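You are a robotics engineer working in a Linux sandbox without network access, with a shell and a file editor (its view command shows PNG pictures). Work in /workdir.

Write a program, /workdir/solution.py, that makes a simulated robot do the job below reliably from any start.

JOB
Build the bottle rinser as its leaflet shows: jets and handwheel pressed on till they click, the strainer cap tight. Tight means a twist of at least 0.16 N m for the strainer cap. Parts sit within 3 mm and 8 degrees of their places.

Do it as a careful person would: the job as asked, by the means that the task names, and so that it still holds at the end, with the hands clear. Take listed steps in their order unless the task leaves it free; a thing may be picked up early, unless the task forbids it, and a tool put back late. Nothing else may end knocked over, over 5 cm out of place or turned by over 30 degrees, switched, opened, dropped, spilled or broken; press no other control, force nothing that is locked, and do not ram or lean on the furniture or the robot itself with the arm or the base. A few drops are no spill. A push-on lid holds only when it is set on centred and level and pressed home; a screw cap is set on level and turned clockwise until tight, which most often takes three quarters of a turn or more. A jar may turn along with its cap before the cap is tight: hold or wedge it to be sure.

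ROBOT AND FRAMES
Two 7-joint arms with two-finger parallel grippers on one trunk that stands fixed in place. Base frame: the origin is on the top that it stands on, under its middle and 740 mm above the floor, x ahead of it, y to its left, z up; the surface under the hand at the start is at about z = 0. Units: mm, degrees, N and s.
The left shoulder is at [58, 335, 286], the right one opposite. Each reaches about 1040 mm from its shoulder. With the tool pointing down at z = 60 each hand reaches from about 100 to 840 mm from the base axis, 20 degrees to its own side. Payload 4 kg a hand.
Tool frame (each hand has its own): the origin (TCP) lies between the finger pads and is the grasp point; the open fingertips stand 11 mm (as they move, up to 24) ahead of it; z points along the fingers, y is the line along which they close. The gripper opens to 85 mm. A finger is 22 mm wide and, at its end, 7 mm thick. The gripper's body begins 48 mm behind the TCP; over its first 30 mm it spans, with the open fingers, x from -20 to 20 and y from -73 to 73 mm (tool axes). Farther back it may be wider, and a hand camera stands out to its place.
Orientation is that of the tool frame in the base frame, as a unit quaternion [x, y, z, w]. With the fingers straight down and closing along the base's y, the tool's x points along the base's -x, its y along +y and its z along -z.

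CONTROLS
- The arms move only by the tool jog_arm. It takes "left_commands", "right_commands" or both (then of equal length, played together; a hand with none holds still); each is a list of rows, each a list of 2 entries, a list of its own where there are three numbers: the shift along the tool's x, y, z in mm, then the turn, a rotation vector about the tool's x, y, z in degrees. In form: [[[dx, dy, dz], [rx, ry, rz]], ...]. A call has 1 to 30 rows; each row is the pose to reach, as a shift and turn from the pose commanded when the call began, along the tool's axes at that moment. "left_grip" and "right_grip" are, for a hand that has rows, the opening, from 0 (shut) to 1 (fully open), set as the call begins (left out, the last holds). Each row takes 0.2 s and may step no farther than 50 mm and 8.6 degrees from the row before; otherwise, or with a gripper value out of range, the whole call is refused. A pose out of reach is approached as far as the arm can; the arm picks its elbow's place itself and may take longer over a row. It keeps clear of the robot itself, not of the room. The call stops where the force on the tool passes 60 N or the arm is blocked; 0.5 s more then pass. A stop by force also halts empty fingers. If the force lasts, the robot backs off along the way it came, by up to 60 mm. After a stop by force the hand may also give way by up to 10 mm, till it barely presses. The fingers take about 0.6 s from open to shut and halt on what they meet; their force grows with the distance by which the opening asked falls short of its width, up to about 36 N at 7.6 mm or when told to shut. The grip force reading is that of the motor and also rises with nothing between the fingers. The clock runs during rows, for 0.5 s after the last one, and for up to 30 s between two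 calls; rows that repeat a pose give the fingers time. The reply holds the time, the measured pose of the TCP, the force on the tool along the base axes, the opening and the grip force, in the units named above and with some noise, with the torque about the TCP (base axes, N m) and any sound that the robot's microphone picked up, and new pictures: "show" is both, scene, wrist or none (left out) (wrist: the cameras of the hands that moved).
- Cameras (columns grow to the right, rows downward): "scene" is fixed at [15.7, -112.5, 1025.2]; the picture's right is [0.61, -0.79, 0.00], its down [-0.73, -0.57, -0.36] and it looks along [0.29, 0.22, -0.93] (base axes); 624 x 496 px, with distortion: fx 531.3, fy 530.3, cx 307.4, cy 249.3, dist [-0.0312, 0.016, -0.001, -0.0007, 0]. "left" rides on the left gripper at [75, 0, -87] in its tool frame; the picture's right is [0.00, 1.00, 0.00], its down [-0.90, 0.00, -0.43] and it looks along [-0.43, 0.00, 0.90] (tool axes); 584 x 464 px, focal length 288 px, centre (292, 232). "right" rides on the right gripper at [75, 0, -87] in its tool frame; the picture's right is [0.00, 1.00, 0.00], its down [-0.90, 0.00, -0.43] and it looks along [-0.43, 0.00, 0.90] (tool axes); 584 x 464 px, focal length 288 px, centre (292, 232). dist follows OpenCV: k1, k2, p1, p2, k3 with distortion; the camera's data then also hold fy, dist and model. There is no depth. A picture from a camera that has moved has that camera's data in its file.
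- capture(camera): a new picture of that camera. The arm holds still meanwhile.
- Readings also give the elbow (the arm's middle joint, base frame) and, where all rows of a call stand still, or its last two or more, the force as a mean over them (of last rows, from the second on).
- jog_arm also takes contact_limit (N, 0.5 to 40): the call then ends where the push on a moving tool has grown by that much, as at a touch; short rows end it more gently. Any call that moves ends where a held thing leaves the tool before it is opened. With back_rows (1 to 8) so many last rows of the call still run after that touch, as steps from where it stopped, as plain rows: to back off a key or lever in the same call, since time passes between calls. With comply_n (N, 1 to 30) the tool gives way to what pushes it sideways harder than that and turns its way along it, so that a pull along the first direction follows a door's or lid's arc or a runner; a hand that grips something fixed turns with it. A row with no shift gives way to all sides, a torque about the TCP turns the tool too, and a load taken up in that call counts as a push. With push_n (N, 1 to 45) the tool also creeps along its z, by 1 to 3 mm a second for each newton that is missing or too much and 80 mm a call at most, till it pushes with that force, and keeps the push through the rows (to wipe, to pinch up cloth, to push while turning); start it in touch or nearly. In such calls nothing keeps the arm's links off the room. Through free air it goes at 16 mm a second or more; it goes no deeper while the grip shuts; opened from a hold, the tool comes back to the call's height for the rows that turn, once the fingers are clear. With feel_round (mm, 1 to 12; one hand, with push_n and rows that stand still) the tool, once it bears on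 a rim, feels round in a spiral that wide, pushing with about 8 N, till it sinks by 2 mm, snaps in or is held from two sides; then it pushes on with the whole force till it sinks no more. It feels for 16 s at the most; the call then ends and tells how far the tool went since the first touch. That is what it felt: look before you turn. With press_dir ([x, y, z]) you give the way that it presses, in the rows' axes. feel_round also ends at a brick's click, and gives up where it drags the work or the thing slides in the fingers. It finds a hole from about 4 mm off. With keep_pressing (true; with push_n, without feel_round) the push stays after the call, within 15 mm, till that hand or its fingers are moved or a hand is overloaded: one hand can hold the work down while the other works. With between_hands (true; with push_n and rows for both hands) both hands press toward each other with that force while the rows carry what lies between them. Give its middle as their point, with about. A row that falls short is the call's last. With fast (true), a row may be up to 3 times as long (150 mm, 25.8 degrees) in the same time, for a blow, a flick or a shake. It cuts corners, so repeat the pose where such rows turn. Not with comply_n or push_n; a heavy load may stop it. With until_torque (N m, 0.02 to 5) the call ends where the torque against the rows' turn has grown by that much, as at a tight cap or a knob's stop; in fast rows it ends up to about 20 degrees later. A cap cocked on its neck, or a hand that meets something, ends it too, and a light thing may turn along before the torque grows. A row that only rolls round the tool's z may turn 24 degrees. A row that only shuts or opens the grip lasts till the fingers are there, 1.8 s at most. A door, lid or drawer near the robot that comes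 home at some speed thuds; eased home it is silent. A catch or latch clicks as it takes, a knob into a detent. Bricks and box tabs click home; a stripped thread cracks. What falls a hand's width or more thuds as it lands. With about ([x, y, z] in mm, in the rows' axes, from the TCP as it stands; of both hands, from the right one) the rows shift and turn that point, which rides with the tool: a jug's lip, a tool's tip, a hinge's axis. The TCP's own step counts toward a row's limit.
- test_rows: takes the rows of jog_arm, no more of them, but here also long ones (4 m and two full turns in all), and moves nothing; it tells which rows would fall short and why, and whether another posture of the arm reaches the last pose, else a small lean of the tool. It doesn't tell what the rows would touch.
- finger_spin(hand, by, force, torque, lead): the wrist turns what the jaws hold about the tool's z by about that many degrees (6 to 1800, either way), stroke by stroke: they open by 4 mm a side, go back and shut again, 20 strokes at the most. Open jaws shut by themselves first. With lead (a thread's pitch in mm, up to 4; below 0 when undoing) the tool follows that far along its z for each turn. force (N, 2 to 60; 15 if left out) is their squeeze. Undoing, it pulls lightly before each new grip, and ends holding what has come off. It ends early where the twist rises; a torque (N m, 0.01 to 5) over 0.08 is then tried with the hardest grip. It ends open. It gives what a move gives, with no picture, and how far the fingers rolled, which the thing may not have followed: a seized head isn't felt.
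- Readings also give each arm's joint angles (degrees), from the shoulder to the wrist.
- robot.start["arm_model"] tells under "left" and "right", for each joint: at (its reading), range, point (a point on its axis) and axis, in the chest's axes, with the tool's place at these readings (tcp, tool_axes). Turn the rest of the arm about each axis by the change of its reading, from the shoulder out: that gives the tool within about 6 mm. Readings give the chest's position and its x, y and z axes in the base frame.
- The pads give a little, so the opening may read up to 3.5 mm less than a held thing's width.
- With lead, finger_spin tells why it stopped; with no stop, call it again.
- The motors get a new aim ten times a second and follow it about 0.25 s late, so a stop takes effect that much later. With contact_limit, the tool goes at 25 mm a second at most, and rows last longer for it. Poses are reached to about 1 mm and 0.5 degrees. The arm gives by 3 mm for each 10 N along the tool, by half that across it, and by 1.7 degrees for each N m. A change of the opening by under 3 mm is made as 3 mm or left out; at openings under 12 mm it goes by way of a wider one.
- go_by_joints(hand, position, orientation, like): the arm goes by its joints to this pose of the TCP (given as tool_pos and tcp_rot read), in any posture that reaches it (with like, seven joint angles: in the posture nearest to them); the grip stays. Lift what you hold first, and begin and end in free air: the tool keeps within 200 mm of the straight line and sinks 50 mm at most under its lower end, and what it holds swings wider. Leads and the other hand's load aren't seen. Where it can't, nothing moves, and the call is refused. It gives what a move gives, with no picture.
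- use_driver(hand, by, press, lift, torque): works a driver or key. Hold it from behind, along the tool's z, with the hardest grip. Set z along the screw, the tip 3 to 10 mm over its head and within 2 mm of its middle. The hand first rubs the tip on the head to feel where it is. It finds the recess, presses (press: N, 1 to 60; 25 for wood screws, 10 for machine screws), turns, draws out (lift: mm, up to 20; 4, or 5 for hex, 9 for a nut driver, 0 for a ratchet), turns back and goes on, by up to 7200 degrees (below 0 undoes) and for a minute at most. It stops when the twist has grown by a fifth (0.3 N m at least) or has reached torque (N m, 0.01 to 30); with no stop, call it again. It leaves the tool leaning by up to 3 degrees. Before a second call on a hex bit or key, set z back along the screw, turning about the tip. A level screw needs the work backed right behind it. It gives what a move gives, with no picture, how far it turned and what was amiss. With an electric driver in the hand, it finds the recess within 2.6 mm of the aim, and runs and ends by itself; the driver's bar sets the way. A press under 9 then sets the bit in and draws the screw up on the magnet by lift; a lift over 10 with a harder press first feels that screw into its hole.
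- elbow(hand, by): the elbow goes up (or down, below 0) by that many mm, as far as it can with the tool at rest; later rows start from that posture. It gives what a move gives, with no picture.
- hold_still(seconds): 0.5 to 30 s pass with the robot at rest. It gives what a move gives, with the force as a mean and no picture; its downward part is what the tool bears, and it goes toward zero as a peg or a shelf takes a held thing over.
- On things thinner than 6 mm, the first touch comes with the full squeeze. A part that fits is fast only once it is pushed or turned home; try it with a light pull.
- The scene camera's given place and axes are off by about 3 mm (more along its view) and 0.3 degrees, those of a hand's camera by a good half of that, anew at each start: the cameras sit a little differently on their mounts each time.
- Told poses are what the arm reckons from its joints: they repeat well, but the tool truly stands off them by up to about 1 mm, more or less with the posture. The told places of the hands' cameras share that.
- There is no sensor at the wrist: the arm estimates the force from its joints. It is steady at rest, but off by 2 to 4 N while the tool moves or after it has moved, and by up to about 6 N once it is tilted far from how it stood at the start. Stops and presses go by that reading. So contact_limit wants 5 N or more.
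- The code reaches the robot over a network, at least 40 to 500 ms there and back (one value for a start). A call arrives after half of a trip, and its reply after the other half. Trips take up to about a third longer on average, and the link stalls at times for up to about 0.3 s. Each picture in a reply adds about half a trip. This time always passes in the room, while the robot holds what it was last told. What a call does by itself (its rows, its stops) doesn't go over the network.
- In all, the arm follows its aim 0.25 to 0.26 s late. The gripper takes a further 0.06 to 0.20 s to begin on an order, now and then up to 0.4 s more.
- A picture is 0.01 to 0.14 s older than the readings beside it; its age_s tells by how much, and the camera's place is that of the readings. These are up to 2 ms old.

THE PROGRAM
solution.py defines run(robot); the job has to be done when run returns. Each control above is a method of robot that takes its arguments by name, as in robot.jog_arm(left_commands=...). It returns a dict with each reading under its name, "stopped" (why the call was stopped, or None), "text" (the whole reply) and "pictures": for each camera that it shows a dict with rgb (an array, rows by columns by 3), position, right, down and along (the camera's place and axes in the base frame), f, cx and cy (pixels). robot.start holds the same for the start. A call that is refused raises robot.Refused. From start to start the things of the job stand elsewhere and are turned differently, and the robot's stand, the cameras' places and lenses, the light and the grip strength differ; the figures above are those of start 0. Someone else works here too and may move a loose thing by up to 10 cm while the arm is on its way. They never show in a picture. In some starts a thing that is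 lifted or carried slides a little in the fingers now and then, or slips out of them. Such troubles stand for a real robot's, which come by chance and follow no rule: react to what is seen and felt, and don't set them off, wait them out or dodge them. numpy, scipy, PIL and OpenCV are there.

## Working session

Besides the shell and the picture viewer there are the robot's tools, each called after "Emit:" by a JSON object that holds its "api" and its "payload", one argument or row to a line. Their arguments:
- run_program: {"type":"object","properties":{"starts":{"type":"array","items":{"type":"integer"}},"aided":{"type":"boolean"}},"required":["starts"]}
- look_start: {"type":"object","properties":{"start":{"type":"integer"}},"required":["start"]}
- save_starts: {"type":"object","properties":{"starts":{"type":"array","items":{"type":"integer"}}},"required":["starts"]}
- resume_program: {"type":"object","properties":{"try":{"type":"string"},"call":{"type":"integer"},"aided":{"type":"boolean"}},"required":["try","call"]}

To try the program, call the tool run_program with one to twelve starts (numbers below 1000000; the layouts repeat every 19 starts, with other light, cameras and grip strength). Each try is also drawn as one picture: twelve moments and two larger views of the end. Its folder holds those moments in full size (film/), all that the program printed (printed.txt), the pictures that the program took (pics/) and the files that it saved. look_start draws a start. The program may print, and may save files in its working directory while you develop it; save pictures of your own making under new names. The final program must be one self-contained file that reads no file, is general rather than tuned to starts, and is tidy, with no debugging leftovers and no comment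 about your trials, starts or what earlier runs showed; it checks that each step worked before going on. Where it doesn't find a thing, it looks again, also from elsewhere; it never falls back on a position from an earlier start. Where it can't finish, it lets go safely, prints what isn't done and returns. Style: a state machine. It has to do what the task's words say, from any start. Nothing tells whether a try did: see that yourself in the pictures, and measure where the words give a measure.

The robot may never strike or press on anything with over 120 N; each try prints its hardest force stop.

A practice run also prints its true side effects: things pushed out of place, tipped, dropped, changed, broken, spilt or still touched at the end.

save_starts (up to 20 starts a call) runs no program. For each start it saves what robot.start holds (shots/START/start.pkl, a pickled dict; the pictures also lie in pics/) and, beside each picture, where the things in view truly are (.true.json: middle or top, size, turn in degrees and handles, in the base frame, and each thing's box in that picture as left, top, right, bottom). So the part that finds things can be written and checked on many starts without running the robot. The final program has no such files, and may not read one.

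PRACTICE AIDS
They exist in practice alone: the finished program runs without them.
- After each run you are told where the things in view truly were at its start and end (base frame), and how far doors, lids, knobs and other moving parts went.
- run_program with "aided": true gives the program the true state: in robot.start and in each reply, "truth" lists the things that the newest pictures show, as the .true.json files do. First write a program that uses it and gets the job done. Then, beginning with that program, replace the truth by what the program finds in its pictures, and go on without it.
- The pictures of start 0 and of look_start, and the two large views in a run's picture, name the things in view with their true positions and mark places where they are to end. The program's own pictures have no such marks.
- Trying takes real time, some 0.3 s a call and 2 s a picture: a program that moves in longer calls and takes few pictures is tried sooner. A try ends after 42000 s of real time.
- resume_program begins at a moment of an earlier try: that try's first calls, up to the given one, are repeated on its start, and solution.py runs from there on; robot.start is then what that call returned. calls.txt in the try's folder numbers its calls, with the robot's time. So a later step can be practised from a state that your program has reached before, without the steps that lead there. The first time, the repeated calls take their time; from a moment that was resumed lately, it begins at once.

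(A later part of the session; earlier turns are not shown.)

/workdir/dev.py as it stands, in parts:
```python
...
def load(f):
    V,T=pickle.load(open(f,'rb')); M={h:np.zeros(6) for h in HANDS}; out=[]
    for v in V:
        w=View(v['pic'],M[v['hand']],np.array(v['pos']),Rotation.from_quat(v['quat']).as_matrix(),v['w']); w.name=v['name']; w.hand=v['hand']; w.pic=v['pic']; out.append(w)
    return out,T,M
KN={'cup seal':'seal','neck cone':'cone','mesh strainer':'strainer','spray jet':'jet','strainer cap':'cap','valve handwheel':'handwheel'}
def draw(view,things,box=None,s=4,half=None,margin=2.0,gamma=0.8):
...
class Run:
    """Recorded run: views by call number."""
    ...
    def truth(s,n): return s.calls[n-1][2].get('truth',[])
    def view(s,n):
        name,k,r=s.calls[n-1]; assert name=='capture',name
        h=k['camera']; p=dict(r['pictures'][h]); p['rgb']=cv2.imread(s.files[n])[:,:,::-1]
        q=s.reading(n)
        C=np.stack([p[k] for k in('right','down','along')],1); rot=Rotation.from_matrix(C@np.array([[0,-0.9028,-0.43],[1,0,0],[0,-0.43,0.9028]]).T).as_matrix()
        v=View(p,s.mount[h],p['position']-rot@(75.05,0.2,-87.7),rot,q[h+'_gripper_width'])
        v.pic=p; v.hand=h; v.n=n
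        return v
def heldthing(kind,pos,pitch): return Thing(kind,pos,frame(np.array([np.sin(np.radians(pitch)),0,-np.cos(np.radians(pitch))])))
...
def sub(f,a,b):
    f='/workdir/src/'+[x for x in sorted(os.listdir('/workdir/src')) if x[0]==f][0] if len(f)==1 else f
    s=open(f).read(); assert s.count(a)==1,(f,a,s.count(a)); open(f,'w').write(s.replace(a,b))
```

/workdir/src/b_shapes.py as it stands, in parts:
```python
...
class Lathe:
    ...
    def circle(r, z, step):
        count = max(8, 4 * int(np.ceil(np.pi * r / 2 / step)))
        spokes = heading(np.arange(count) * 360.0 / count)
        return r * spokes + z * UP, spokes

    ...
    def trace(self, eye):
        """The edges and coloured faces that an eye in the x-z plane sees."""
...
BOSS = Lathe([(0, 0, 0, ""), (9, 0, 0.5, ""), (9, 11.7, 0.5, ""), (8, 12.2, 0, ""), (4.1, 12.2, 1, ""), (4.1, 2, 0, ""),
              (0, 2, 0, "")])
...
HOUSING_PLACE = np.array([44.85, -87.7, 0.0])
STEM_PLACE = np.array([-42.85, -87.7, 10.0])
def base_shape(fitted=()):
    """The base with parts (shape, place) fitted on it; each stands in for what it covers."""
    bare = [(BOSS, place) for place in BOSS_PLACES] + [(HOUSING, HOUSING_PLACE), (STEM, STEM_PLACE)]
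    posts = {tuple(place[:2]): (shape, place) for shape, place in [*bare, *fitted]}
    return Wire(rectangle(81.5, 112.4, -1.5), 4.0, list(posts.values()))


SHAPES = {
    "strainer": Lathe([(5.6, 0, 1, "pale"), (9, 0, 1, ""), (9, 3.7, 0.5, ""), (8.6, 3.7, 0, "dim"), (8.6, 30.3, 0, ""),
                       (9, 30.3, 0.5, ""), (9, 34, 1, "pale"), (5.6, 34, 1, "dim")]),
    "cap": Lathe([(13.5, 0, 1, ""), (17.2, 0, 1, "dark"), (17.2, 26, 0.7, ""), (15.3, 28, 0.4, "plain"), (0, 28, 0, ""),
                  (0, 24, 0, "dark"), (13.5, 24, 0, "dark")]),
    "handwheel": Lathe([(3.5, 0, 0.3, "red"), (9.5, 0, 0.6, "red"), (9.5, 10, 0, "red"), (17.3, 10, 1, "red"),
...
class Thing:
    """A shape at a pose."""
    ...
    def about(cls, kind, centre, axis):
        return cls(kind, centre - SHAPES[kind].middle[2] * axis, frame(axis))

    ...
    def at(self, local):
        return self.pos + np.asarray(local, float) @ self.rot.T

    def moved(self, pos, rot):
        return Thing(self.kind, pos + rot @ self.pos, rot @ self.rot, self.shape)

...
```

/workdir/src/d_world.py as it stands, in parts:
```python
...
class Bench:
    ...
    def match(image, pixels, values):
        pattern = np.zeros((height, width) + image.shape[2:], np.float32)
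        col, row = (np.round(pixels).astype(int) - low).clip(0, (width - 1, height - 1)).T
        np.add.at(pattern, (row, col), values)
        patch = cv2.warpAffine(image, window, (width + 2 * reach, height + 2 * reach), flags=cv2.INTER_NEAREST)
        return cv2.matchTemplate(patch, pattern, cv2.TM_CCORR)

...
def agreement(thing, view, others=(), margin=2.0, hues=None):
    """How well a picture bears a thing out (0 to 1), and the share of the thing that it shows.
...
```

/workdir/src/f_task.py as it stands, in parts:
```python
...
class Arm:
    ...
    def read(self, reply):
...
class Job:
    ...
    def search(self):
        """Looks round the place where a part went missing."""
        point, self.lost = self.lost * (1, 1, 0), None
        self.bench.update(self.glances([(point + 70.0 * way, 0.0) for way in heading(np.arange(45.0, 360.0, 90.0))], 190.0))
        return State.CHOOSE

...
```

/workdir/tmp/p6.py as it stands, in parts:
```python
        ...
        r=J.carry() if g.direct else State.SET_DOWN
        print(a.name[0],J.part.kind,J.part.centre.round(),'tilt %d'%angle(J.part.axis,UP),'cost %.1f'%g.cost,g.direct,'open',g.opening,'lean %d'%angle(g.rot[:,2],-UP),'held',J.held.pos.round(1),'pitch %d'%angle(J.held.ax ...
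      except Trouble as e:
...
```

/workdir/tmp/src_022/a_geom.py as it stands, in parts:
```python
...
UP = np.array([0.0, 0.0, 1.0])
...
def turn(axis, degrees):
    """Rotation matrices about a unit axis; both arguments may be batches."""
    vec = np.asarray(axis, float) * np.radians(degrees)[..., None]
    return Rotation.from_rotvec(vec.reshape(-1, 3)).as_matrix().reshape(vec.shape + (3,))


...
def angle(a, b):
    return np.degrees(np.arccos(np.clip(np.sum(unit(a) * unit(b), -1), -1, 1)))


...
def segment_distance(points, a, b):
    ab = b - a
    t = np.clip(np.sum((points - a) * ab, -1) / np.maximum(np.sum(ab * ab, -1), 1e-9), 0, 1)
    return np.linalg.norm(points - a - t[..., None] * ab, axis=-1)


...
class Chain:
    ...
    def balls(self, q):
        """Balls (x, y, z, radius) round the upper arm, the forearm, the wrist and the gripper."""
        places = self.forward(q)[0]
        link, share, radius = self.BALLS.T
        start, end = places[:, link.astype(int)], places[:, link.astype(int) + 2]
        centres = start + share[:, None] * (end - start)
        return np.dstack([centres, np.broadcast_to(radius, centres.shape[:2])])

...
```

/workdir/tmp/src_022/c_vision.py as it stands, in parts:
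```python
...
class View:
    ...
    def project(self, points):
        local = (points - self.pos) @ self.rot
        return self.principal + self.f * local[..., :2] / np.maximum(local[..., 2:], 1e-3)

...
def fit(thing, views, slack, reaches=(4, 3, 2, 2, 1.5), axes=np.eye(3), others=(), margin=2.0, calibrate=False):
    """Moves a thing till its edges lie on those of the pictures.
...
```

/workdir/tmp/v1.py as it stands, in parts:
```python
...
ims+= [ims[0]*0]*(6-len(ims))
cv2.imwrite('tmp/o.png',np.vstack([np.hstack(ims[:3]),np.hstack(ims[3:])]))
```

```bash
cd /workdir && W=200 ./lg 028_start1900 204 280 | grep -v "base True"; python3 - <<'E'
from dev import *
R=Run('028_start1900')
caps=[i+1 for i,c in enumerate(R.calls) if c[0]=='capture']
ims=[]
for n in [c for c in caps if 205<=c<=300 and c not in (218,231,244,256)][:14]:
    v=R.view(n); t=min([t for t in R.truth(n) if t['name']=='cup seal'],key=lambda t:np.linalg.norm(np.array(t['centre'])[:2]-(370,70)))
    print(n,t)
    im=draw(v,[Thing.about('seal',np.array(t['centre']),UP)],half=45,s=3,margin=500); cv2.putText(im,str(n),(5,20),0,0.7,(0,0,255),2); ims.append(im)
while len(ims)%7: ims.append(ims[0]*0)
cv2.imwrite('tmp/o.png',np.vstack([np.hstack(ims[i:i+7]) for i in range(0,len(ims),7)]))
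E
```

```text
204 INSERT right seal [43. 70.8]
205 held [-9. 0.1 26.7] pitch 19.6 d [-0.1 0.2 -0. ] 0.0 score 0.90 err [-0.2 0.2 0.1] tilt 0/0 0.0s
206 jog r {cl10} [367.6, 70.9, 91.7] F [0.0, -0.1, 1.0] w 31.2 
207 held [-9.1 0.5 26.7] pitch 19.6 d [-0.1 0.3 -0. ] 0.0 score 0.84 err [-0.2 -0.2 0.1] tilt 0/0 0.0s
208 jog r {cl10} [367.6, 71.3, 82.9] F [-0.8, 0.4, 1.2] w 31.2 
209 jog r {cl10} [367.9, 72.4, 78.9] F [0.0, -0.2, 3.8] w 31.2 
209 LEAVE right seal [43. 70.8]
210 jog r {grip0.51} [368.0, 72.4, 77.9] F [0.0, -0.1, 3.0] w 42.8 
211 jog r [367.5, 72.3, 97.8] F [-0.3, 0.3, -0.3] w 42.8 
211 EXAMINE right seal [43. 70.8]
215 seated [-1.9 3.1 6.5] tilt 6.7 score 0.92 err [ 0.1 1. -2.4] tilt 7/25 0.1s
215 SECURE right seal [43. 70.8]
216 jog r {grip0.27} [350.3, 14.7, 141.5] F [0.9, 0.1, 2.5] w 22.8 
219 jog r {cl10} [369.1, 71.9, 85.4] F [-0.3, -1.4, 4.5] w 23.2 
220 jog r {cl7} [371.6, 70.7, 78.8] F [0.1, -0.7, 3.7] w 23.2 ['row 7: touch
221 jog r {'push_n': 30} [369.3, 72.0, 69.0] F [-3.5, -2.4, 29.4] w 25.2 
222 jog r [369.7, 73.1, 70.7] F [-2.9, -1.0, 7.1] w 23.7 
223 jog r [371.3, 71.9, 84.0] F [0.1, 0.1, 0.0] w 22.8 ['row 3: LEFT
224 jog r [369.4, 73.6, 95.1] F [-0.2, 0.6, 0.5] w 22.8 
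224 EXAMINE right seal [43. 70.8]
228 seated [-0.6 0.6 5.4] tilt 8.7 score 0.87 err [ 1. 0.2 -2.1] tilt 9/33 0.1s
228 SECURE right seal [43. 70.8]
229 jog r {grip0.27} [366.2, 11.1, 136.0] F [-1.9, 0.2, 1.4] w 22.8 
232 jog r {cl10} [369.2, 71.9, 84.7] F [-0.5, -0.2, 1.7] w 23.2 
233 jog r {cl7} [370.3, 70.6, 81.1] F [1.9, -0.9, 0.5] w 23.2 ['row 5: touch
234 jog r {'push_n': 30} [370.6, 70.2, 73.8] F [2.9, -5.0, 30.4] w 26.0 
235 jog r [371.0, 69.9, 74.3] F [2.3, -4.0, 6.5] w 23.9 
236 jog r [368.4, 71.6, 90.9] F [-0.1, 0.3, 0.6] w 22.8 ['row 3: LEFT
237 jog r [370.8, 70.2, 94.8] F [-0.5, 0.9, 0.1] w 22.8 
237 EXAMINE right seal [43. 70.8]
241 seated [-1.1 0.7 7.7] tilt 18.5 score 0.74 err [ 0.8 -0.5 -0.8] tilt 18/41 0.1s
241 SECURE right seal [43. 70.8]
242 jog r {grip0.27} [310.3, 67.6, 135.2] F [0.4, 0.6, 2.1] w 22.8 
245 jog r {cl10} [368.5, 71.3, 85.1] F [-0.7, 0.7, 0.9] w 22.8 
246 jog r {cl7} [370.0, 70.5, 79.6] F [1.1, -2.4, 0.3] w 23.2 ['row 7: touch
247 jog r {'push_n': 30} [366.9, 72.9, 69.5] F [-1.6, -1.6, 29.4] w 26.0 
248 jog r [367.4, 73.1, 69.8] F [-0.3, -1.0, 6.0] w 25.2 
249 jog r [368.3, 72.5, 91.6] F [-0.3, 0.4, 0.7] w 22.8 
249 EXAMINE right seal [43. 70.8]
253 seated [-0.7 0.9 6.5] tilt 12.5 score 0.85 err [ 0.5 0.4 -0.7] tilt 12/35 0.1s
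253 SECURE right seal [43. 70.8]
254 jog r {grip0.27} [366.9, 11.0, 137.7] F [0.5, 0.4, 0.6] w 22.8 
257 jog r {cl10} [368.9, 72.0, 85.3] F [-1.0, 0.9, 2.4] w 22.8 
258 jog r {cl7} [369.8, 70.6, 80.1] F [0.7, -2.1, 2.4] w 23.2 ['row 6: touch
259 jog r {'push_n': 30} [369.5, 71.4, 72.6] F [0.1, -5.4, 32.7] w 26.7 
260 jog r [369.9, 71.8, 73.8] F [-1.1, -2.5, 7.1] w 23.7 
261 jog r [369.0, 71.9, 87.3] F [-0.7, -0.1, 0.5] w 22.8 ['row 3: LEFT
262 jog r [369.6, 71.9, 93.6] F [-1.4, 1.1, 0.0] w 22.8 
262 EXAMINE right seal [43. 70.8]
266 seated [-0.6 0.2 5. ] tilt 14.6 score 0.83 err [ 1.3 0.1 -2.5] tilt 15/36 0.1s
266 CHOOSE right seal [43. 70.8]
267 INSPECT left seal [ 43. -15.2]
271 update {} 0.1s
271 PICK left seal [ 43. -15.2]
271 part [367.6 70.9 49.9] 0.82 err [ 0.6 -1.1 -1.1] tilt 7/36 setbacks 1 | grasp ('2.1', 'movi', 52.0, 'lean 7', '[ 0. -0. 24.4]') 5.2s
272 jog l {grip0.61} [408.5, 27.4, 134.8] F [-0.1, -1.2, -1.1] w 52.4 
275 jog l {cl10} [366.2, 72.4, 77.3] F [1.4, 0.2, 0.8] w 52.4 
276 jog l {cl8} [366.2, 73.1, 70.1] F [0.2, -0.5, 1.0] w 52.4 
277 jog l {grip0.32} [366.3, 73.5, 70.1] F [-0.4, 0.9, 1.4] w 34.0 
278 jog l {cl9} [365.1, 74.7, 70.6] F [-0.8, 2.1, 1.8] w 34.0 ['row 3: touch
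279 jog l [365.2, 74.7, 70.6] F [-3.9, 3.7, 4.1] w 34.0 
280 jog l {grip0.51} [365.3, 74.6, 70.7] F [1.3, 0.2, 0.4] w 43.5 
280 !! TROUBLE the seal didn't come along
280 RECOVER left seal [ 43. -15.2]
205 {'name': 'cup seal', 'centre': [371.0, 71.0, 91.0], 'size': [34.0, 34.0, 9.0], 'yaw': 62.0, 'tilt': 0, 'foot_top_z': [87.0, 96.0]}
207 {'name': 'cup seal', 'centre': [369.0, 71.0, 68.0], 'size': [34.0, 34.0, 9.0], 'yaw': 62.0, 'tilt': 0, 'foot_top_z': [64.0, 73.0]}
213 {'name': 'cup seal', 'centre': [368.0, 73.0, 52.0], 'size': [34.0, 34.0, 9.0], 'yaw': 60.0, 'tilt': 25, 'foot_top_z': [38.0, 66.0]}
215 {'name': 'cup seal', 'centre': [368.0, 73.0, 52.0], 'size': [34.0, 34.0, 9.0], 'yaw': 60.0, 'tilt': 25, 'foot_top_z': [38.0, 66.0]}
226 {'name': 'cup seal', 'centre': [368.0, 72.0, 51.0], 'size': [34.0, 34.0, 9.0], 'yaw': 52.0, 'tilt': 33, 'foot_top_z': [35.0, 66.0]}
228 {'name': 'cup seal', 'centre': [368.0, 72.0, 51.0], 'size': [34.0, 34.0, 9.0], 'yaw': 52.0, 'tilt': 33, 'foot_top_z': [35.0, 66.0]}
239 {'name': 'cup seal', 'centre': [367.0, 73.0, 52.0], 'size': [34.0, 34.0, 9.0], 'yaw': 57.0, 'tilt': 41, 'foot_top_z': [36.0, 69.0]}
241 {'name': 'cup seal', 'centre': [367.0, 73.0, 52.0], 'size': [34.0, 34.0, 9.0], 'yaw': 57.0, 'tilt': 41, 'foot_top_z': [36.0, 69.0]}
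251 {'name': 'cup seal', 'centre': [368.0, 72.0, 51.0], 'size': [34.0, 34.0, 9.0], 'yaw': 61.0, 'tilt': 35, 'foot_top_z': [36.0, 67.0]}
253 {'name': 'cup seal', 'centre': [368.0, 72.0, 51.0], 'size': [34.0, 34.0, 9.0], 'yaw': 61.0, 'tilt': 35, 'foot_top_z': [36.0, 67.0]}
264 {'name': 'cup seal', 'centre': [367.0, 72.0, 51.0], 'size': [34.0, 34.0, 9.0], 'yaw': 62.0, 'tilt': 36, 'foot_top_z': [35.0, 67.0]}
266 {'name': 'cup seal', 'centre': [367.0, 72.0, 51.0], 'size': [34.0, 34.0, 9.0], 'yaw': 62.0, 'tilt': 36, 'foot_top_z': [35.0, 67.0]}
269 {'name': 'cup seal', 'centre': [367.0, 72.0, 51.0], 'size': [34.0, 34.0, 9.0], 'yaw': 62.0, 'tilt': 36, 'foot_top_z': [35.0, 67.0]}
271 {'name': 'cup seal', 'centre': [367.0, 72.0, 51.0], 'size': [34.0, 34.0, 9.0], 'yaw': 62.0, 'tilt': 36, 'foot_top_z': [35.0, 67.0]}
```

View /workdir/tmp/o.png

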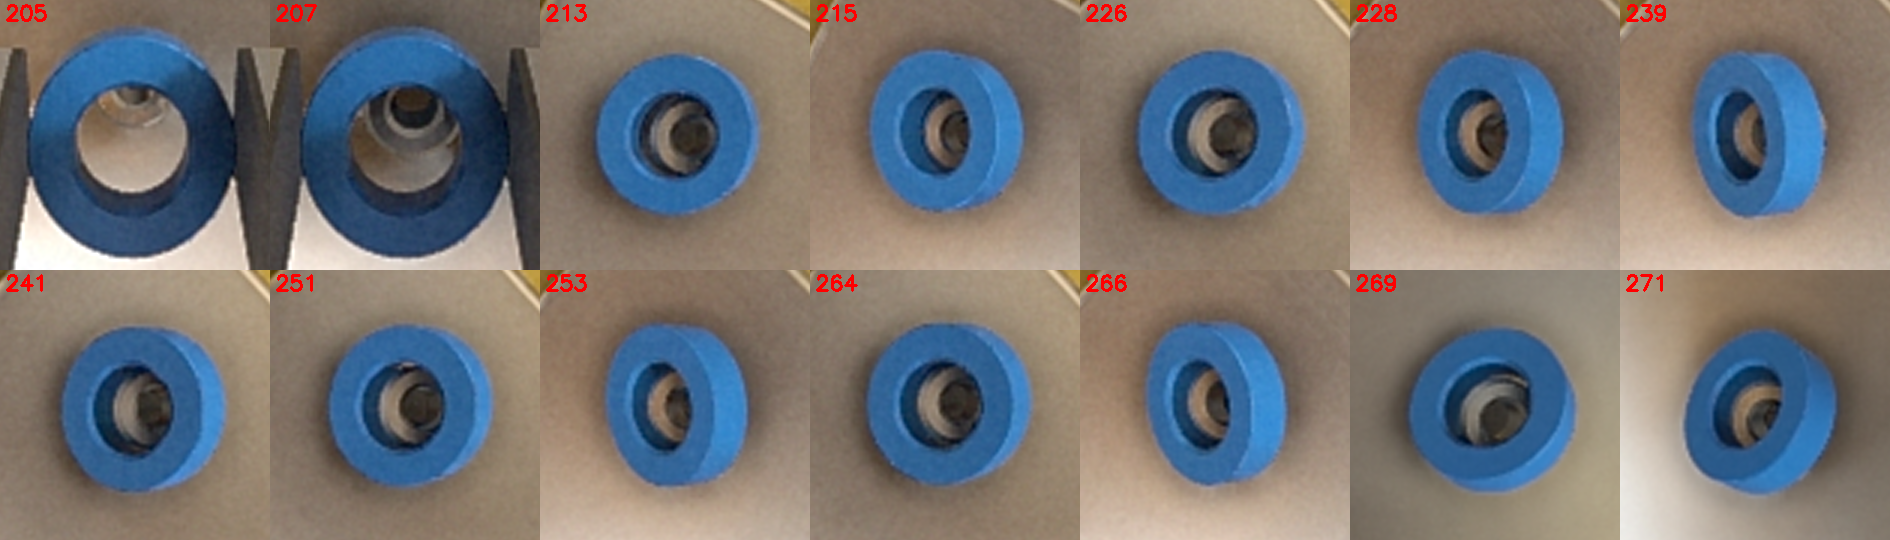

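```bash
cd /workdir && cat > tmp/ss.py <<'E'
import glob,re,os
import numpy as np
rows=[]
for d in sorted(glob.glob('/workdir/runs/0*')):
    if os.path.basename(d)[:3]<os.environ.get('R','015') or not os.path.exists(d+'/log.txt'): continue
    L=open(d+'/log.txt').read().split('\n'); cur=None; kind=None; jogs=[]
    for l in L:
        m=re.match(r' *(\d+) +[\d.]+ ([A-Z_]+) (\w+) (\w+) (.*)',l)
        if m:
            kind=m[4]
            if m[2]=='LEAVE' and kind=='seal':
                cur=[os.path.basename(d),m[1],m[3][0],m[5],jogs[-1]-jogs[-2],[]]; rows.append(cur)
            elif m[2] in('PICK',): cur=None
        m=re.search(r'jog [lr] .*?\[([-\d., ]+)\] F',l)
        if m: jogs.append(np.array(m[1].split(','),float))
        m=re.search(r'seated \[(.*?)\] tilt ([\d.]+) score ([\d.]+) err \[(.*?)\] tilt \d+/(\d+)',l)
        if m and cur and kind=='seal':
            p=np.array(m[1].split(),float); cur[5].append('o%.1f l%.1f t%d/%s'%(np.hypot(*p[:2]),p[2],float(m[2]),m[5]))
for r in rows:
    if len(r[5])>2 or int(r[5][0].split('/')[-1])>9 or os.environ.get('ALL'): print(r[0][:3],r[0][9:],*r[1:4],r[4].round(1),' | '.join(r[5]))
print(len(rows))
o=np.array([[float(x) for x in re.findall(r'[\d.]+',r[5][0])] for r in rows if r[5]])
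print(np.percentile(o,[10,50,75,90,97],axis=0))
E
python3 - < tmp/ss.py; W=200 ./lg 028_start1900 193 220 | grep base
```

```text
015 0 165 r [43.  70.8] [-0.5 -0.2 -5.7] o1.4 l9.9 t1/4 | o0.3 l7.0 t7/11 | o0.8 l-1.7 t4/0
015 0 225 l [ 43.  -15.2] [ 0.6  1.  -5.1] o0.6 l11.2 t2/1 | o0.5 l4.4 t1/9 | o0.8 l-0.0 t1/0
016 17 172 l [ 43.  -15.2] [ 0.3  1.3 -4.9] o0.5 l8.8 t5/11 | o0.7 l0.1 t0/0
016 17 210 l [-43.  -15.2] [ 0.  -1.2 -4.4] o1.2 l10.6 t5/13 | o0.8 l0.6 t1/0
016 8 247 l [-43.  -15.2] [ 1.  -0.2 -6.6] o0.6 l12.5 t8/12 | o0.4 l0.9 t1/0
023 1902 283 l [-43.   70.8] [ 0.  -1.3 -6.1] o1.5 l9.3 t4/14 | o0.4 l0.0 t0/0
028 1900 209 r [43.  70.8] [ 0.3  1.1 -4. ] o3.6 l6.5 t6/25 | o0.8 l5.4 t8/33 | o1.3 l7.7 t18/41 | o1.1 l6.5 t12/35 | o0.6 l5.0 t14/36
028 1907 407 l [-43.   70.8] [ 0.6 -0.1 -5.9] o2.6 l8.7 t5/13 | o0.8 l-0.8 t2/0
028 1918 170 l [ 43.  -15.2] [ 0.7 -0.8 -6.3] o1.0 l11.6 t0/0 | o1.0 l3.1 t1/3 | o1.0 l0.4 t2/0
028 1918 281 l [-43.  -15.2] [-0.3  0.8 -6.4] o0.4 l10.9 t1/180 | o1.2 l-0.9 t14/180
92
[[ 0.3    9.21   0.     0.   ]
 [ 0.7   10.8    2.     1.5  ]
 [ 1.3   11.525  3.25   3.   ]
 [ 1.5   12.1    5.9    7.9  ]
 [ 1.8   12.5    8.    13.27 ]]
205 base True [325.7 1. 38.8] yaw -0.11 score 0.93
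215 base True [326.5 -0. 38.4] yaw 0.01 score 0.79
218 base True [325.9 1.7 39.9] yaw -0.01 score 0.77
```

```bash
cd /workdir && python3 - <<'E'
from dev import *
R=Run('028_start1900')
sh=base_shape([(SHAPES['cap'],np.append(HOUSING_PLACE[:2],12.5)),(SHAPES['handwheel'],np.append(STEM_PLACE[:2],10))])
ims=[]
for n in (205,207):
    v=R.view(n); held=heldthing('seal',np.array([-9.0,0.1,26.7]),19.6).moved(v.tool_pos,v.tool_rot)
    b=Thing('base',[326.5,0,38.2],np.eye(3),sh)
    b=fit(b,[v],(3,3,1.5,.15,.15,1),(5,4,3,2,2,1.5),others=[held]); print(b.pos,held.pos,v.pos,[t for t in R.truth(n) if t['name'] in('rinser base','strainer cap','valve handwheel')])
    ims.append(draw(v,[b,held],s=2,box=(60,0,524,440)))
cv2.imwrite('tmp/o.png',np.hstack(ims))
E
```

```text
[325.74   1.07  38.67] [370.44  71.62  86.44] [405.2   92.87 221.34] [{'name': 'strainer cap', 'centre': [372.0, -88.0, 64.0], 'size': [35.0, 35.0, 28.0], 'yaw': -143.0, 'tilt': 0, 'foot_top_z': [50.0, 78.0]}, {'name': 'valve handwheel', 'centre': [285.0, -88.0, 59.0], 'size': [36.0, 36.0, 22.0], 'yaw': 30.0, 'tilt': 0, 'foot_top_z': [48.0, 70.0]}, {'name': 'rinser base', 'centre': [338.0, 0.0, 36.0], 'size': [226.0, 186.0, 48.0], 'yaw': -90.0, 'tilt': 0, 'foot_top_z': [12.0, 60.0]}]
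[326.17   0.75  38.22] [368.36  71.56  63.43] [403.1   92.77 198.34] [{'name': 'strainer cap', 'centre': [372.0, -88.0, 64.0], 'size': [35.0, 35.0, 28.0], 'yaw': -143.0, 'tilt': 0, 'foot_top_z': [50.0, 78.0]}, {'name': 'valve handwheel', 'centre': [285.0, -88.0, 59.0], 'size': [36.0, 36.0, 22.0], 'yaw': 30.0, 'tilt': 0, 'foot_top_z': [48.0, 70.0]}, {'name': 'rinser base', 'centre': [338.0, 0.0, 36.0], 'size': [226.0, 186.0, 48.0], 'yaw': -90.0, 'tilt': 0, 'foot_top_z': [12.0, 60.0]}]
```

View /workdir/tmp/o.png

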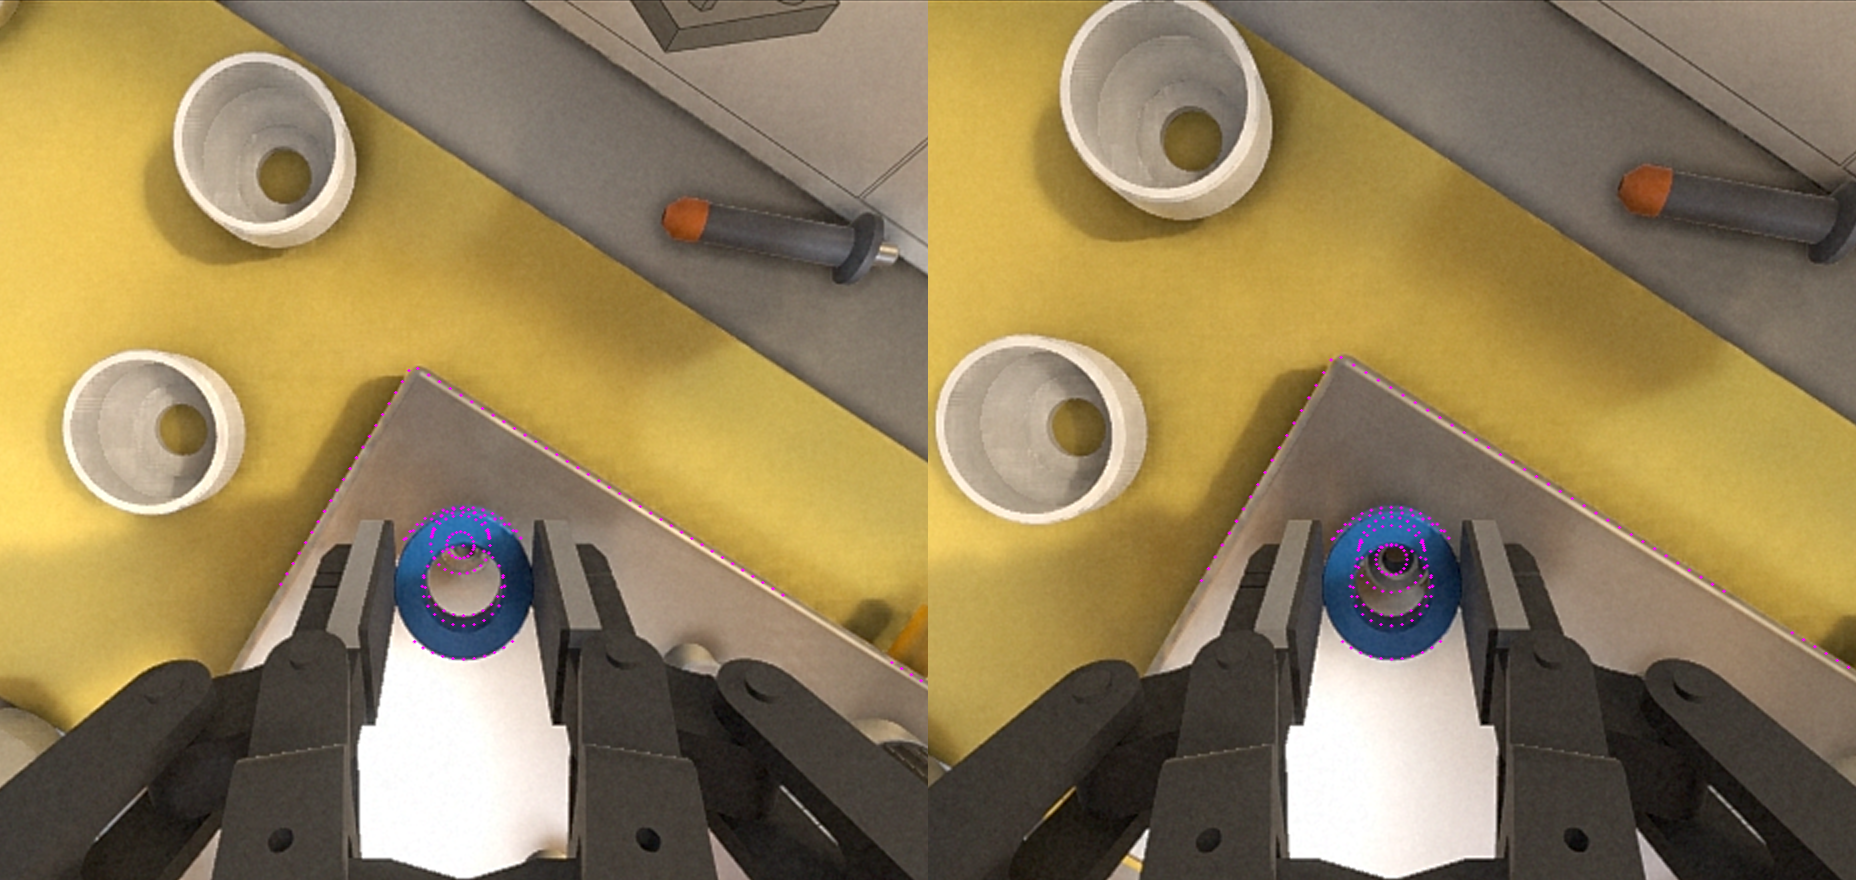

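```bash
cd /workdir && sed -n 1,128p src/c_vision.py; grep -n "def segment_distance" -A10 src/a_geom.py
```

```text
# ---------------------------------------------------------------- seeing

# Mixes of the logarithms of red, green and blue in which the edges of each kind show best.
PLAIN_MIX = np.array([(0.33, 0.33, 0.33), (0.3, 0.3, -0.6), (0.6, -0.6, 0.0)], np.float32)
MIXES = {"seal": np.array([(0.07, 0.07, 0.07), (-0.7, 0.0, 0.7), (0.0, 0.0, 0.0)], np.float32),
         "handwheel": np.array([(0.07, 0.07, 0.07), (0.8, -0.8, 0.0), (0.0, 0.0, 0.0)], np.float32),
         "board": np.array([(0.0, 0.0, 0.0), (0.4, 0.4, -0.8), (0.0, 0.0, 0.0)], np.float32)}


def sample(image, uv):
    uv = np.asarray(uv, np.float32)
    flat = uv.reshape(-1, uv.shape[-2], 2)
    values = cv2.remap(image, flat[..., 0], flat[..., 1], cv2.INTER_LINEAR, borderMode=cv2.BORDER_REPLICATE)
    return values.reshape(uv.shape[:-1] + image.shape[2:])


def square(size):
    return np.ones((size, size), np.uint8)


class View:
    """One picture of a hand's camera.

    mount is that camera's shared correction (shift and turn); balls (x, y, z, radius) stand for the robot's body.
    """

    def __init__(self, picture, mount, tool_pos, tool_rot, width, balls=()):
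        rgb = np.asarray(picture["rgb"], np.float32)[..., :3]
        self.log = cv2.GaussianBlur(np.log(rgb + 12.0), (0, 0), 0.7)
        self.size = np.array(rgb.shape[1::-1])
        self.f, self.principal = picture["f"], np.array([picture["cx"], picture["cy"]]) - 0.5
        self.told_pos = np.array(picture["position"], float)
        self.told_rot = Rotation.from_matrix(np.stack([picture[k] for k in ("right", "down", "along")], 1)).as_matrix()
        self.mount, self.tool_pos, self.tool_rot = mount, tool_pos, tool_rot
        self.boxes = finger_boxes(width)
        self.refresh()
        self.free_depth = np.full(rgb.shape[:2], 5000, np.uint16)
        for ball in sorted(balls, key=lambda ball: -(ball[:3] - self.pos) @ self.rot[:, 2]):
            ray = ball[:3] - self.pos
            rim = ball[:3] + ball[3] * heading(np.arange(0.0, 360.0, 30.0)) @ frame(unit(ray)).T
            if ((rim - self.pos) @ self.rot[:, 2]).min() > 20:
                cv2.fillConvexPoly(self.free_depth, self.project(rim).astype(np.int32), int(np.linalg.norm(ray)))

    def refresh(self):
        self.pos = self.told_pos + self.told_rot @ self.mount[:3]
        self.rot = self.told_rot @ Rotation.from_rotvec(self.mount[3:]).as_matrix()

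    def project(self, points):
        local = (points - self.pos) @ self.rot
        return self.principal + self.f * local[..., :2] / np.maximum(local[..., 2:], 1e-3)

    def rays(self, uv):
        flat = (np.asarray(uv, float) - self.principal) / self.f
        return np.concatenate([flat, np.ones_like(flat[..., :1])], -1) @ self.rot.T

    def on_level(self, uv, z):
        """Where pixels' rays meet a level; far away for those that don't."""
        rays = self.rays(uv)
        return self.pos + rays * ((self.pos[2] - z) / np.maximum(-rays[..., 2:], 1e-3))

    def shows(self, points, margin=2.0):
        """Which points lie in the picture and not behind the gripper or the robot's body."""
        uv = self.project(points)
        col, row = uv.clip(0, self.size - 1).astype(int).T
        eye = (self.pos - self.tool_pos) @ self.tool_rot
        slope = 1.0 / ((points - self.pos) @ self.tool_rot + 1e-9)[:, None]
        low, high = (self.boxes[:, 0] - margin - eye) * slope, (self.boxes[:, 1] + margin - eye) * slope
        enter, leave = np.minimum(low, high).max(2), np.maximum(low, high).min(2)
        hidden = ((enter < leave) & (enter < 1) & (leave > 0)).any(1)
        hidden |= self.free_depth[row, col] < np.linalg.norm(points - self.pos, axis=1)
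        return ~hidden & (uv > 2).all(1) & (uv < self.size - 3).all(1)

    @functools.lru_cache(maxsize=72)
    def colour(self, name):
        """A map, from 0 to 1, of where the picture has a colour."""
        red, green, blue = np.moveaxis(self.log, 2, 0)
        light = (red + green + blue) / 3
        tint = np.maximum(np.abs(red - green) * 1.3, np.abs((red + green) / 2 - blue))
        usual = np.percentile(light[::8, ::8], 70)
        lead = {"blue": lambda: blue - red - 0.45,
                "red": lambda: np.minimum(red - green - 0.5, 0.6 * (red - green) - (green - blue) - 0.1),
                "orange": lambda: np.minimum(red - green - 0.33, green - blue - 0.3 * (red - green)),
                "yellow": lambda: np.minimum(green - blue - 0.42, 0.36 - (red - green)),
                "dark": lambda: usual - 0.45 - light,
                "plain": lambda: np.minimum(np.minimum(usual - 0.2 - light, 0.5 - tint),
                                            0.2 - cv2.morphologyEx(light, cv2.MORPH_GRADIENT, square(3))),
                "pale": lambda: np.minimum(0.5 - tint, light - cv2.erode(light, square(11)) - 0.25),
                "dim": lambda: cv2.dilate(light, square(25)) - light - 0.2,
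                "grey": lambda: np.minimum(0.55 - tint, usual + 0.2 - light),
                "white": lambda: np.minimum(0.5 - tint, light - usual + 0.7)}[name]()
        return np.clip(0.5 + lead / 0.2, 0, 1).astype(np.float32)

    @functools.lru_cache(maxsize=28)
    def grain(self, kind):
        """The edges' directions as doubled angles, in vectors whose length tends to 1 for a clear edge."""
        mixed = self.log @ MIXES.get(kind, PLAIN_MIX).T
        du, dv = (cv2.Sobel(mixed, cv2.CV_32F, *order, scale=0.125) for order in ((1, 0), (0, 1)))
        uu, vv, uv = (du * du).sum(2), (dv * dv).sum(2), (du * dv).sum(2)
        return np.dstack([uu - vv, 2 * uv]) / (uu + vv + 0.03 ** 2)[..., None]

    def trace(self, thing, others=(), margin=2.0):
        """A thing's edges in the picture (points, pixels, normals, weights), and the share of them that shows."""
        points, tangents, weights = thing.outline(self.pos)[:3]
        keep = self.shows(points, margin)
        for other in others:
            keep &= ~other.hides(points, self.pos)
        points, tangents = points[keep], tangents[keep]
        uv = self.project(points)
        normals = unit(self.project(points + 0.1 * tangents) - uv)[:, ::-1] * (1, -1)
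        return points, uv, normals, weights[keep], weights[keep].sum() / max(weights.sum(), 1e-6)

    def edges(self, kind, uv, normals, reach):
        """Seeks an edge along each normal: its distance in pixels, and how clear it is."""
        steps = np.arange(-reach - 1.0, reach + 1.1, 0.5)
        lines = uv[:, None] + steps[:, None] * normals[:, None]
        across = normals[:, None, ::-1] * (1, -1)
        profile = sum(sample(self.log, lines + shift * across) for shift in (-1, 0, 1)) / 3
        profile = profile @ MIXES.get(kind, PLAIN_MIX).T
        slope = np.linalg.norm(profile[:, 2:] - profile[:, :-2], axis=2)
        before, here, after = slope[:, :-2], slope[:, 1:-1], slope[:, 2:]
        merit = ((here >= before) & (here > after)) * np.sqrt(here) * np.exp(-0.8 * (steps[2:-2] / reach) ** 2)
        rows, best = np.arange(len(uv)), merit.argmax(1)
        before, here, after = before[rows, best], here[rows, best], after[rows, best]
        offset = steps[2:-2][best] + 0.25 * (before - after) / np.minimum(before - 2 * here + after, -1e-6)
        found = merit[rows, best] > 0
        return offset * found, found * here ** 2 / (here ** 2 + 0.03 ** 2)
63:def segment_distance(points, a, b):
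64-    ab = b - a
65-    t = np.clip(np.sum((points - a) * ab, -1) / np.maximum(np.sum(ab * ab, -1), 1e-9), 0, 1)
66-    return np.linalg.norm(points - a - t[..., None] * ab, axis=-1)
67-
68-
69-# ---------------------------------------------------------------- arm kinematics
70-
71-class Chain:
72-    """Forward and inverse kinematics of one arm, from the robot's own model of it."""
73-
```

```bash
cd /workdir && python3 - <<'E'
from dev import sub
sub('b','''        """Which points a part hides from an eye, taking it as a row of balls."""
''','''        """Which points a part hides from an eye, taking it as a row of balls; a seal is seen through."""
''')
sub('b','''        return (segment_distance(balls[:, None], eye, points) < radius).any(0)
''','''        hidden = (segment_distance(balls[:, None], eye, points) < radius).any(0)
        if self.kind == "seal":
            hidden &= (segment_distance(self.at([[(0, 0, 0)], [(0, 0, height)]]), eye, points) > 8.2).any(0)
        return hidden
''')
E
cat > tmp/bo.py <<'E'
from dev import *
ims=[];out=[]
for d in sorted(glob.glob('/workdir/runs/0*')):
    nm=os.path.basename(d)
    if nm[:3] not in os.environ.get('R','022 023 028').split(): continue
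    R=Run(d); L=open(d+'/log.txt').read().split('\n'); st=None
    for l in L:
        m=re.match(r' *(\d+) +[\d.]+ ([A-Z_]+) (\w+) (\w+) \[(.*)\]',l)
        if m:
            if m[2]=='INSERT' and m[4]=='seal': st=dict(place=np.array(m[5].split(),float),helds=[],base=None)
            elif m[2] not in('LEAVE','EXAMINE'): st=None
        if not st: continue
        m=re.match(r' *(\d+) +[\d.]+ +held \[(.*?)\] pitch ([-\d.]+)',l)
        if m: st['helds'].append((int(m[1]),heldthing('seal',np.array(m[2].split(),float),float(m[3]))))
        m=re.search(r'base True \[(.*?)\] yaw ([-\d.]+)',l)
        if m and st['base'] is None: st['base']=Thing('base',np.array(m[1].split(),float),turn(UP,float(m[2])))
        m=re.search(r'seated \[(.*?)\] tilt ([\d.]+) score ([\d.]+) err \[(.*?)\] tilt \d+/(\d+)',l)
        if m and len(st['helds'])==2:
            n,h=st['helds'][1]; v=R.view(n); load=h.moved(v.tool_pos,v.tool_rot)
            boss=Thing('base',st['base'].at((*st['place'],0)),np.eye(3),BOSS)
            seen=fit(boss,[v],(1.5,1.5,0.05,0.01,0.01,0.01),(4,3,2,1.5),others=[load])
            sc,sh=agreement(seen,v,[load])
            off=np.array(m[1].split(),float)
            print(nm,n,'pitch %d'%angle(h.axis,-UP),'shift',(seen.pos-boss.pos)[:2],'sc %.2f sh %.2f'%(sc,sh),'| seated',off,'tilt',m[5])
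            out.append((*(seen.pos-boss.pos)[:2],*off[:2]))
            im=draw(v,[load],half=36,s=3,margin=500)
            c=v.project(load.centre); o=np.array([int(c[0])-36,int(c[1])-36])
            for u in v.trace(seen,[load])[1]: cv2.circle(im,tuple((((u-o)*3+1)*8).astype(int)),8,(255,0,255),-1,cv2.LINE_AA,3)
            cv2.putText(im,'%s %d'%(nm[9:],n),(3,14),0,0.5,(0,255,255),1); ims.append(im)
            st=None
o=np.array(out); print(np.corrcoef(o[:,:2].ravel(),o[:,2:].ravel()), o.std(0))
ims=ims[-36:]
while len(ims)%9: ims.append(ims[0]*0)
cv2.imwrite('tmp/o.png',np.vstack([np.hstack(ims[i:i+9]) for i in range(0,len(ims),9)]))
E
python3 - < tmp/bo.py
```

```text
022_start10 165 pitch 19 shift [0.25 0.31] sc 0.58 sh 0.48 | seated [ 0.9 -0.1 11.1] tilt 1
022_start10 204 pitch 20 shift [ 0.38 -1.16] sc 0.88 sh 0.29 | seated [-0.2 -0.2 11.4] tilt 0
022_start10 242 pitch 19 shift [-0.93 -0.66] sc 0.84 sh 0.33 | seated [ 0.5  0.  12.1] tilt 4
022_start10 284 pitch 29 shift [-1.45 -0.67] sc 0.75 sh 0.55 | seated [ 1.1  0.  10.7] tilt 3
022_start11 165 pitch 20 shift [-0.6  -0.48] sc 0.75 sh 0.40 | seated [ 0.6  0.5 10.7] tilt 1
022_start11 204 pitch 29 shift [ 0.26 -0.54] sc 0.64 sh 0.54 | seated [ 0.8 -1.2 10.8] tilt 8
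022_start11 247 pitch 30 shift [-0.12  0.48] sc 0.86 sh 0.55 | seated [ 0.   0.1 10.7] tilt 0
022_start11 286 pitch 29 shift [-1.17 -0.66] sc 0.83 sh 0.54 | seated [ 1.2  0.9 10.8] tilt 3
022_start13 167 pitch 29 shift [ 0.04 -0.09] sc 0.89 sh 0.56 | seated [ 0.4  0.2 10.6] tilt 0
022_start13 206 pitch 19 shift [ 0.28 -1.09] sc 0.94 sh 0.38 | seated [-0.   0.1 11.1] tilt 1
022_start13 245 pitch 30 shift [-0.84  0.14] sc 0.78 sh 0.54 | seated [ 0.8 -0.5 12.3] tilt 2
022_start13 287 pitch 30 shift [0.22 0.32] sc 0.92 sh 0.55 | seated [ 0.1 -0.   7.1] tilt 9
022_start6 162 pitch 29 shift [-0.35 -0.18] sc 0.89 sh 0.61 | seated [ 0.4 -0.3 12.1] tilt 1
022_start6 202 pitch 19 shift [-0.75 -0.49] sc 0.87 sh 0.37 | seated [ 0.2  0.2 12.1] tilt 3
022_start6 241 pitch 10 shift [-0.3   0.14] sc 0.83 sh 0.27 | seated [ 0.2 -0.2 10.7] tilt 1
022_start6 281 pitch 29 shift [-1.84 -0.9 ] sc 0.83 sh 0.54 | seated [ 1.2  0.3 10.2] tilt 7
022_start9 179 pitch 20 shift [ 0.08 -1.06] sc 0.84 sh 0.33 | seated [-0.3 -0.1 11.2] tilt 0
022_start9 220 pitch 19 shift [-0.51  0.74] sc 0.84 sh 0.44 | seated [-0.1 -0.7  9.7] tilt 0
022_start9 258 pitch 30 shift [-0.55  0.18] sc 0.86 sh 0.54 | seated [ 0.1 -0.4 10.2] tilt 8
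022_start9 296 pitch 30 shift [ 0.18 -0.66] sc 0.69 sh 0.56 | seated [0.8 0.8 8.5] tilt 1
023_start1902 162 pitch 20 shift [-0.54  0.19] sc 0.84 sh 0.40 | seated [ 1.2 -0.9  9.9] tilt 2
023_start1902 201 pitch 19 shift [ 0.47 -1.22] sc 0.83 sh 0.31 | seated [-0.5  0.8 11.6] tilt 4
023_start1902 240 pitch 50 shift [-0.82 -0.62] sc 0.83 sh 0.53 | seated [ 0.4  0.3 12.6] tilt 1
023_start1902 281 pitch 29 shift [-1.5  -1.34] sc 0.83 sh 0.61 | seated [1.4 0.6 9.3] tilt 14
023_start1914 178 pitch 20 shift [ 0.06 -1.12] sc 0.84 sh 0.47 | seated [ 0.3  0.2 10.4] tilt 1
023_start1914 217 pitch 30 shift [-0.32  0.17] sc 0.91 sh 0.55 | seated [ 0.2 -0.7 12.1] tilt 0
023_start1914 257 pitch 29 shift [-0.74 -0.97] sc 0.58 sh 0.55 | seated [ 0.6 -0.2 11. ] tilt 3
023_start1914 300 pitch 39 shift [-1.08  0.89] sc 0.93 sh 0.80 | seated [ 1.1 -0.9 11.3] tilt 2
023_start1915 166 pitch 29 shift [ 0.04 -1.34] sc 0.76 sh 0.59 | seated [ 0.5  0.8 10.6] tilt 2
023_start1915 208 pitch 29 shift [-0.62  0.39] sc 0.72 sh 0.55 | seated [ 0.1 -0.3 11. ] tilt 1
023_start1915 317 pitch 30 shift [-0.61  0.12] sc 0.77 sh 0.55 | seated [ 0.4 -0.4 10.8] tilt 3
023_start1915 360 pitch 29 shift [-0.1  -0.25] sc 0.71 sh 0.55 | seated [1.2 0.8 9.8] tilt 2
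028_start1900 207 pitch 19 shift [ 1.09 -1.11] sc 0.83 sh 0.35 | seated [-1.9  3.1  6.5] tilt 25
028_start1900 423 pitch 29 shift [ 0.5  -0.83] sc 0.72 sh 0.55 | seated [-0.5 -0.  10.4] tilt 2
028_start1900 463 pitch 30 shift [-0.75  0.22] sc 0.91 sh 0.55 | seated [ 0.1 -0.6 11.7] tilt 1
028_start1900 502 pitch 40 shift [-0.66  1.22] sc 0.90 sh 0.80 | seated [ 0.5 -0.4 12.2] tilt 1
028_start1903 253 pitch 20 shift [-0.75 -0.25] sc 0.78 sh 0.48 | seated [ 0.5  0.1 10.3] tilt 1
028_start1903 291 pitch 29 shift [-0.24  0.08] sc 0.84 sh 0.56 | seated [ 0.3 -1.8 10.5] tilt 4
028_start1903 333 pitch 49 shift [-0.73 -0.8 ] sc 0.93 sh 0.54 | seated [ 0.2 -0.4 12.2] tilt 2
028_start1903 372 pitch 39 shift [0.3  0.15] sc 0.85 sh 0.80 | seated [-0.2  0.  10.8] tilt 2
028_start1907 260 pitch 29 shift [-0.27 -1.24] sc 0.80 sh 0.54 | seated [ 0.6  0.2 10.2] tilt 0
028_start1907 298 pitch 29 shift [-0.22  0.02] sc 0.74 sh 0.55 | seated [ 0.2 -0.3 11.7] tilt 0
028_start1907 339 pitch 70 shift [ 0.09 -0.62] sc 0.26 sh 0.24 | seated [-1.   0.8 12. ] tilt 2
028_start1907 405 pitch 29 shift [-1.27  1.81] sc 0.53 sh 0.54 | seated [ 1.5 -2.1  8.7] tilt 13
028_start1916 197 pitch 30 shift [-0.21 -0.12] sc 0.88 sh 0.55 | seated [-0.  -0.4 11.9] tilt 0
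028_start1916 263 pitch 19 shift [ 0.15 -0.66] sc 0.92 sh 0.45 | seated [ 0.7  0.2 10.4] tilt 0
028_start1916 302 pitch 39 shift [-1.09 -0.63] sc 0.87 sh 0.67 | seated [ 1.3 -0.5 12.6] tilt 4
028_start1916 343 pitch 30 shift [-1.11 -0.81] sc 0.73 sh 0.55 | seated [ 1.4  0.4 11.2] tilt 3
028_start1918 168 pitch 20 shift [ 0.1  -0.68] sc 0.95 sh 0.35 | seated [ 0.7 -0.7 11.6] tilt 0
028_start1918 279 pitch 19 shift [-0.28  0.22] sc 0.72 sh 0.37 | seated [-0.4  0.  10.9] tilt 180
028_start1918 317 pitch 40 shift [ 0.04 -0.21] sc 0.89 sh 0.81 | seated [0.2 0.1 9.4] tilt 0
028_start1918 357 pitch 29 shift [ 0.76 -0.63] sc 0.57 sh 0.56 | seated [-0.5  0.8  8.9] tilt 2
[[ 1.   -0.61]
 [-0.61  1.  ]] [0.6  0.67 0.64 0.75]
```

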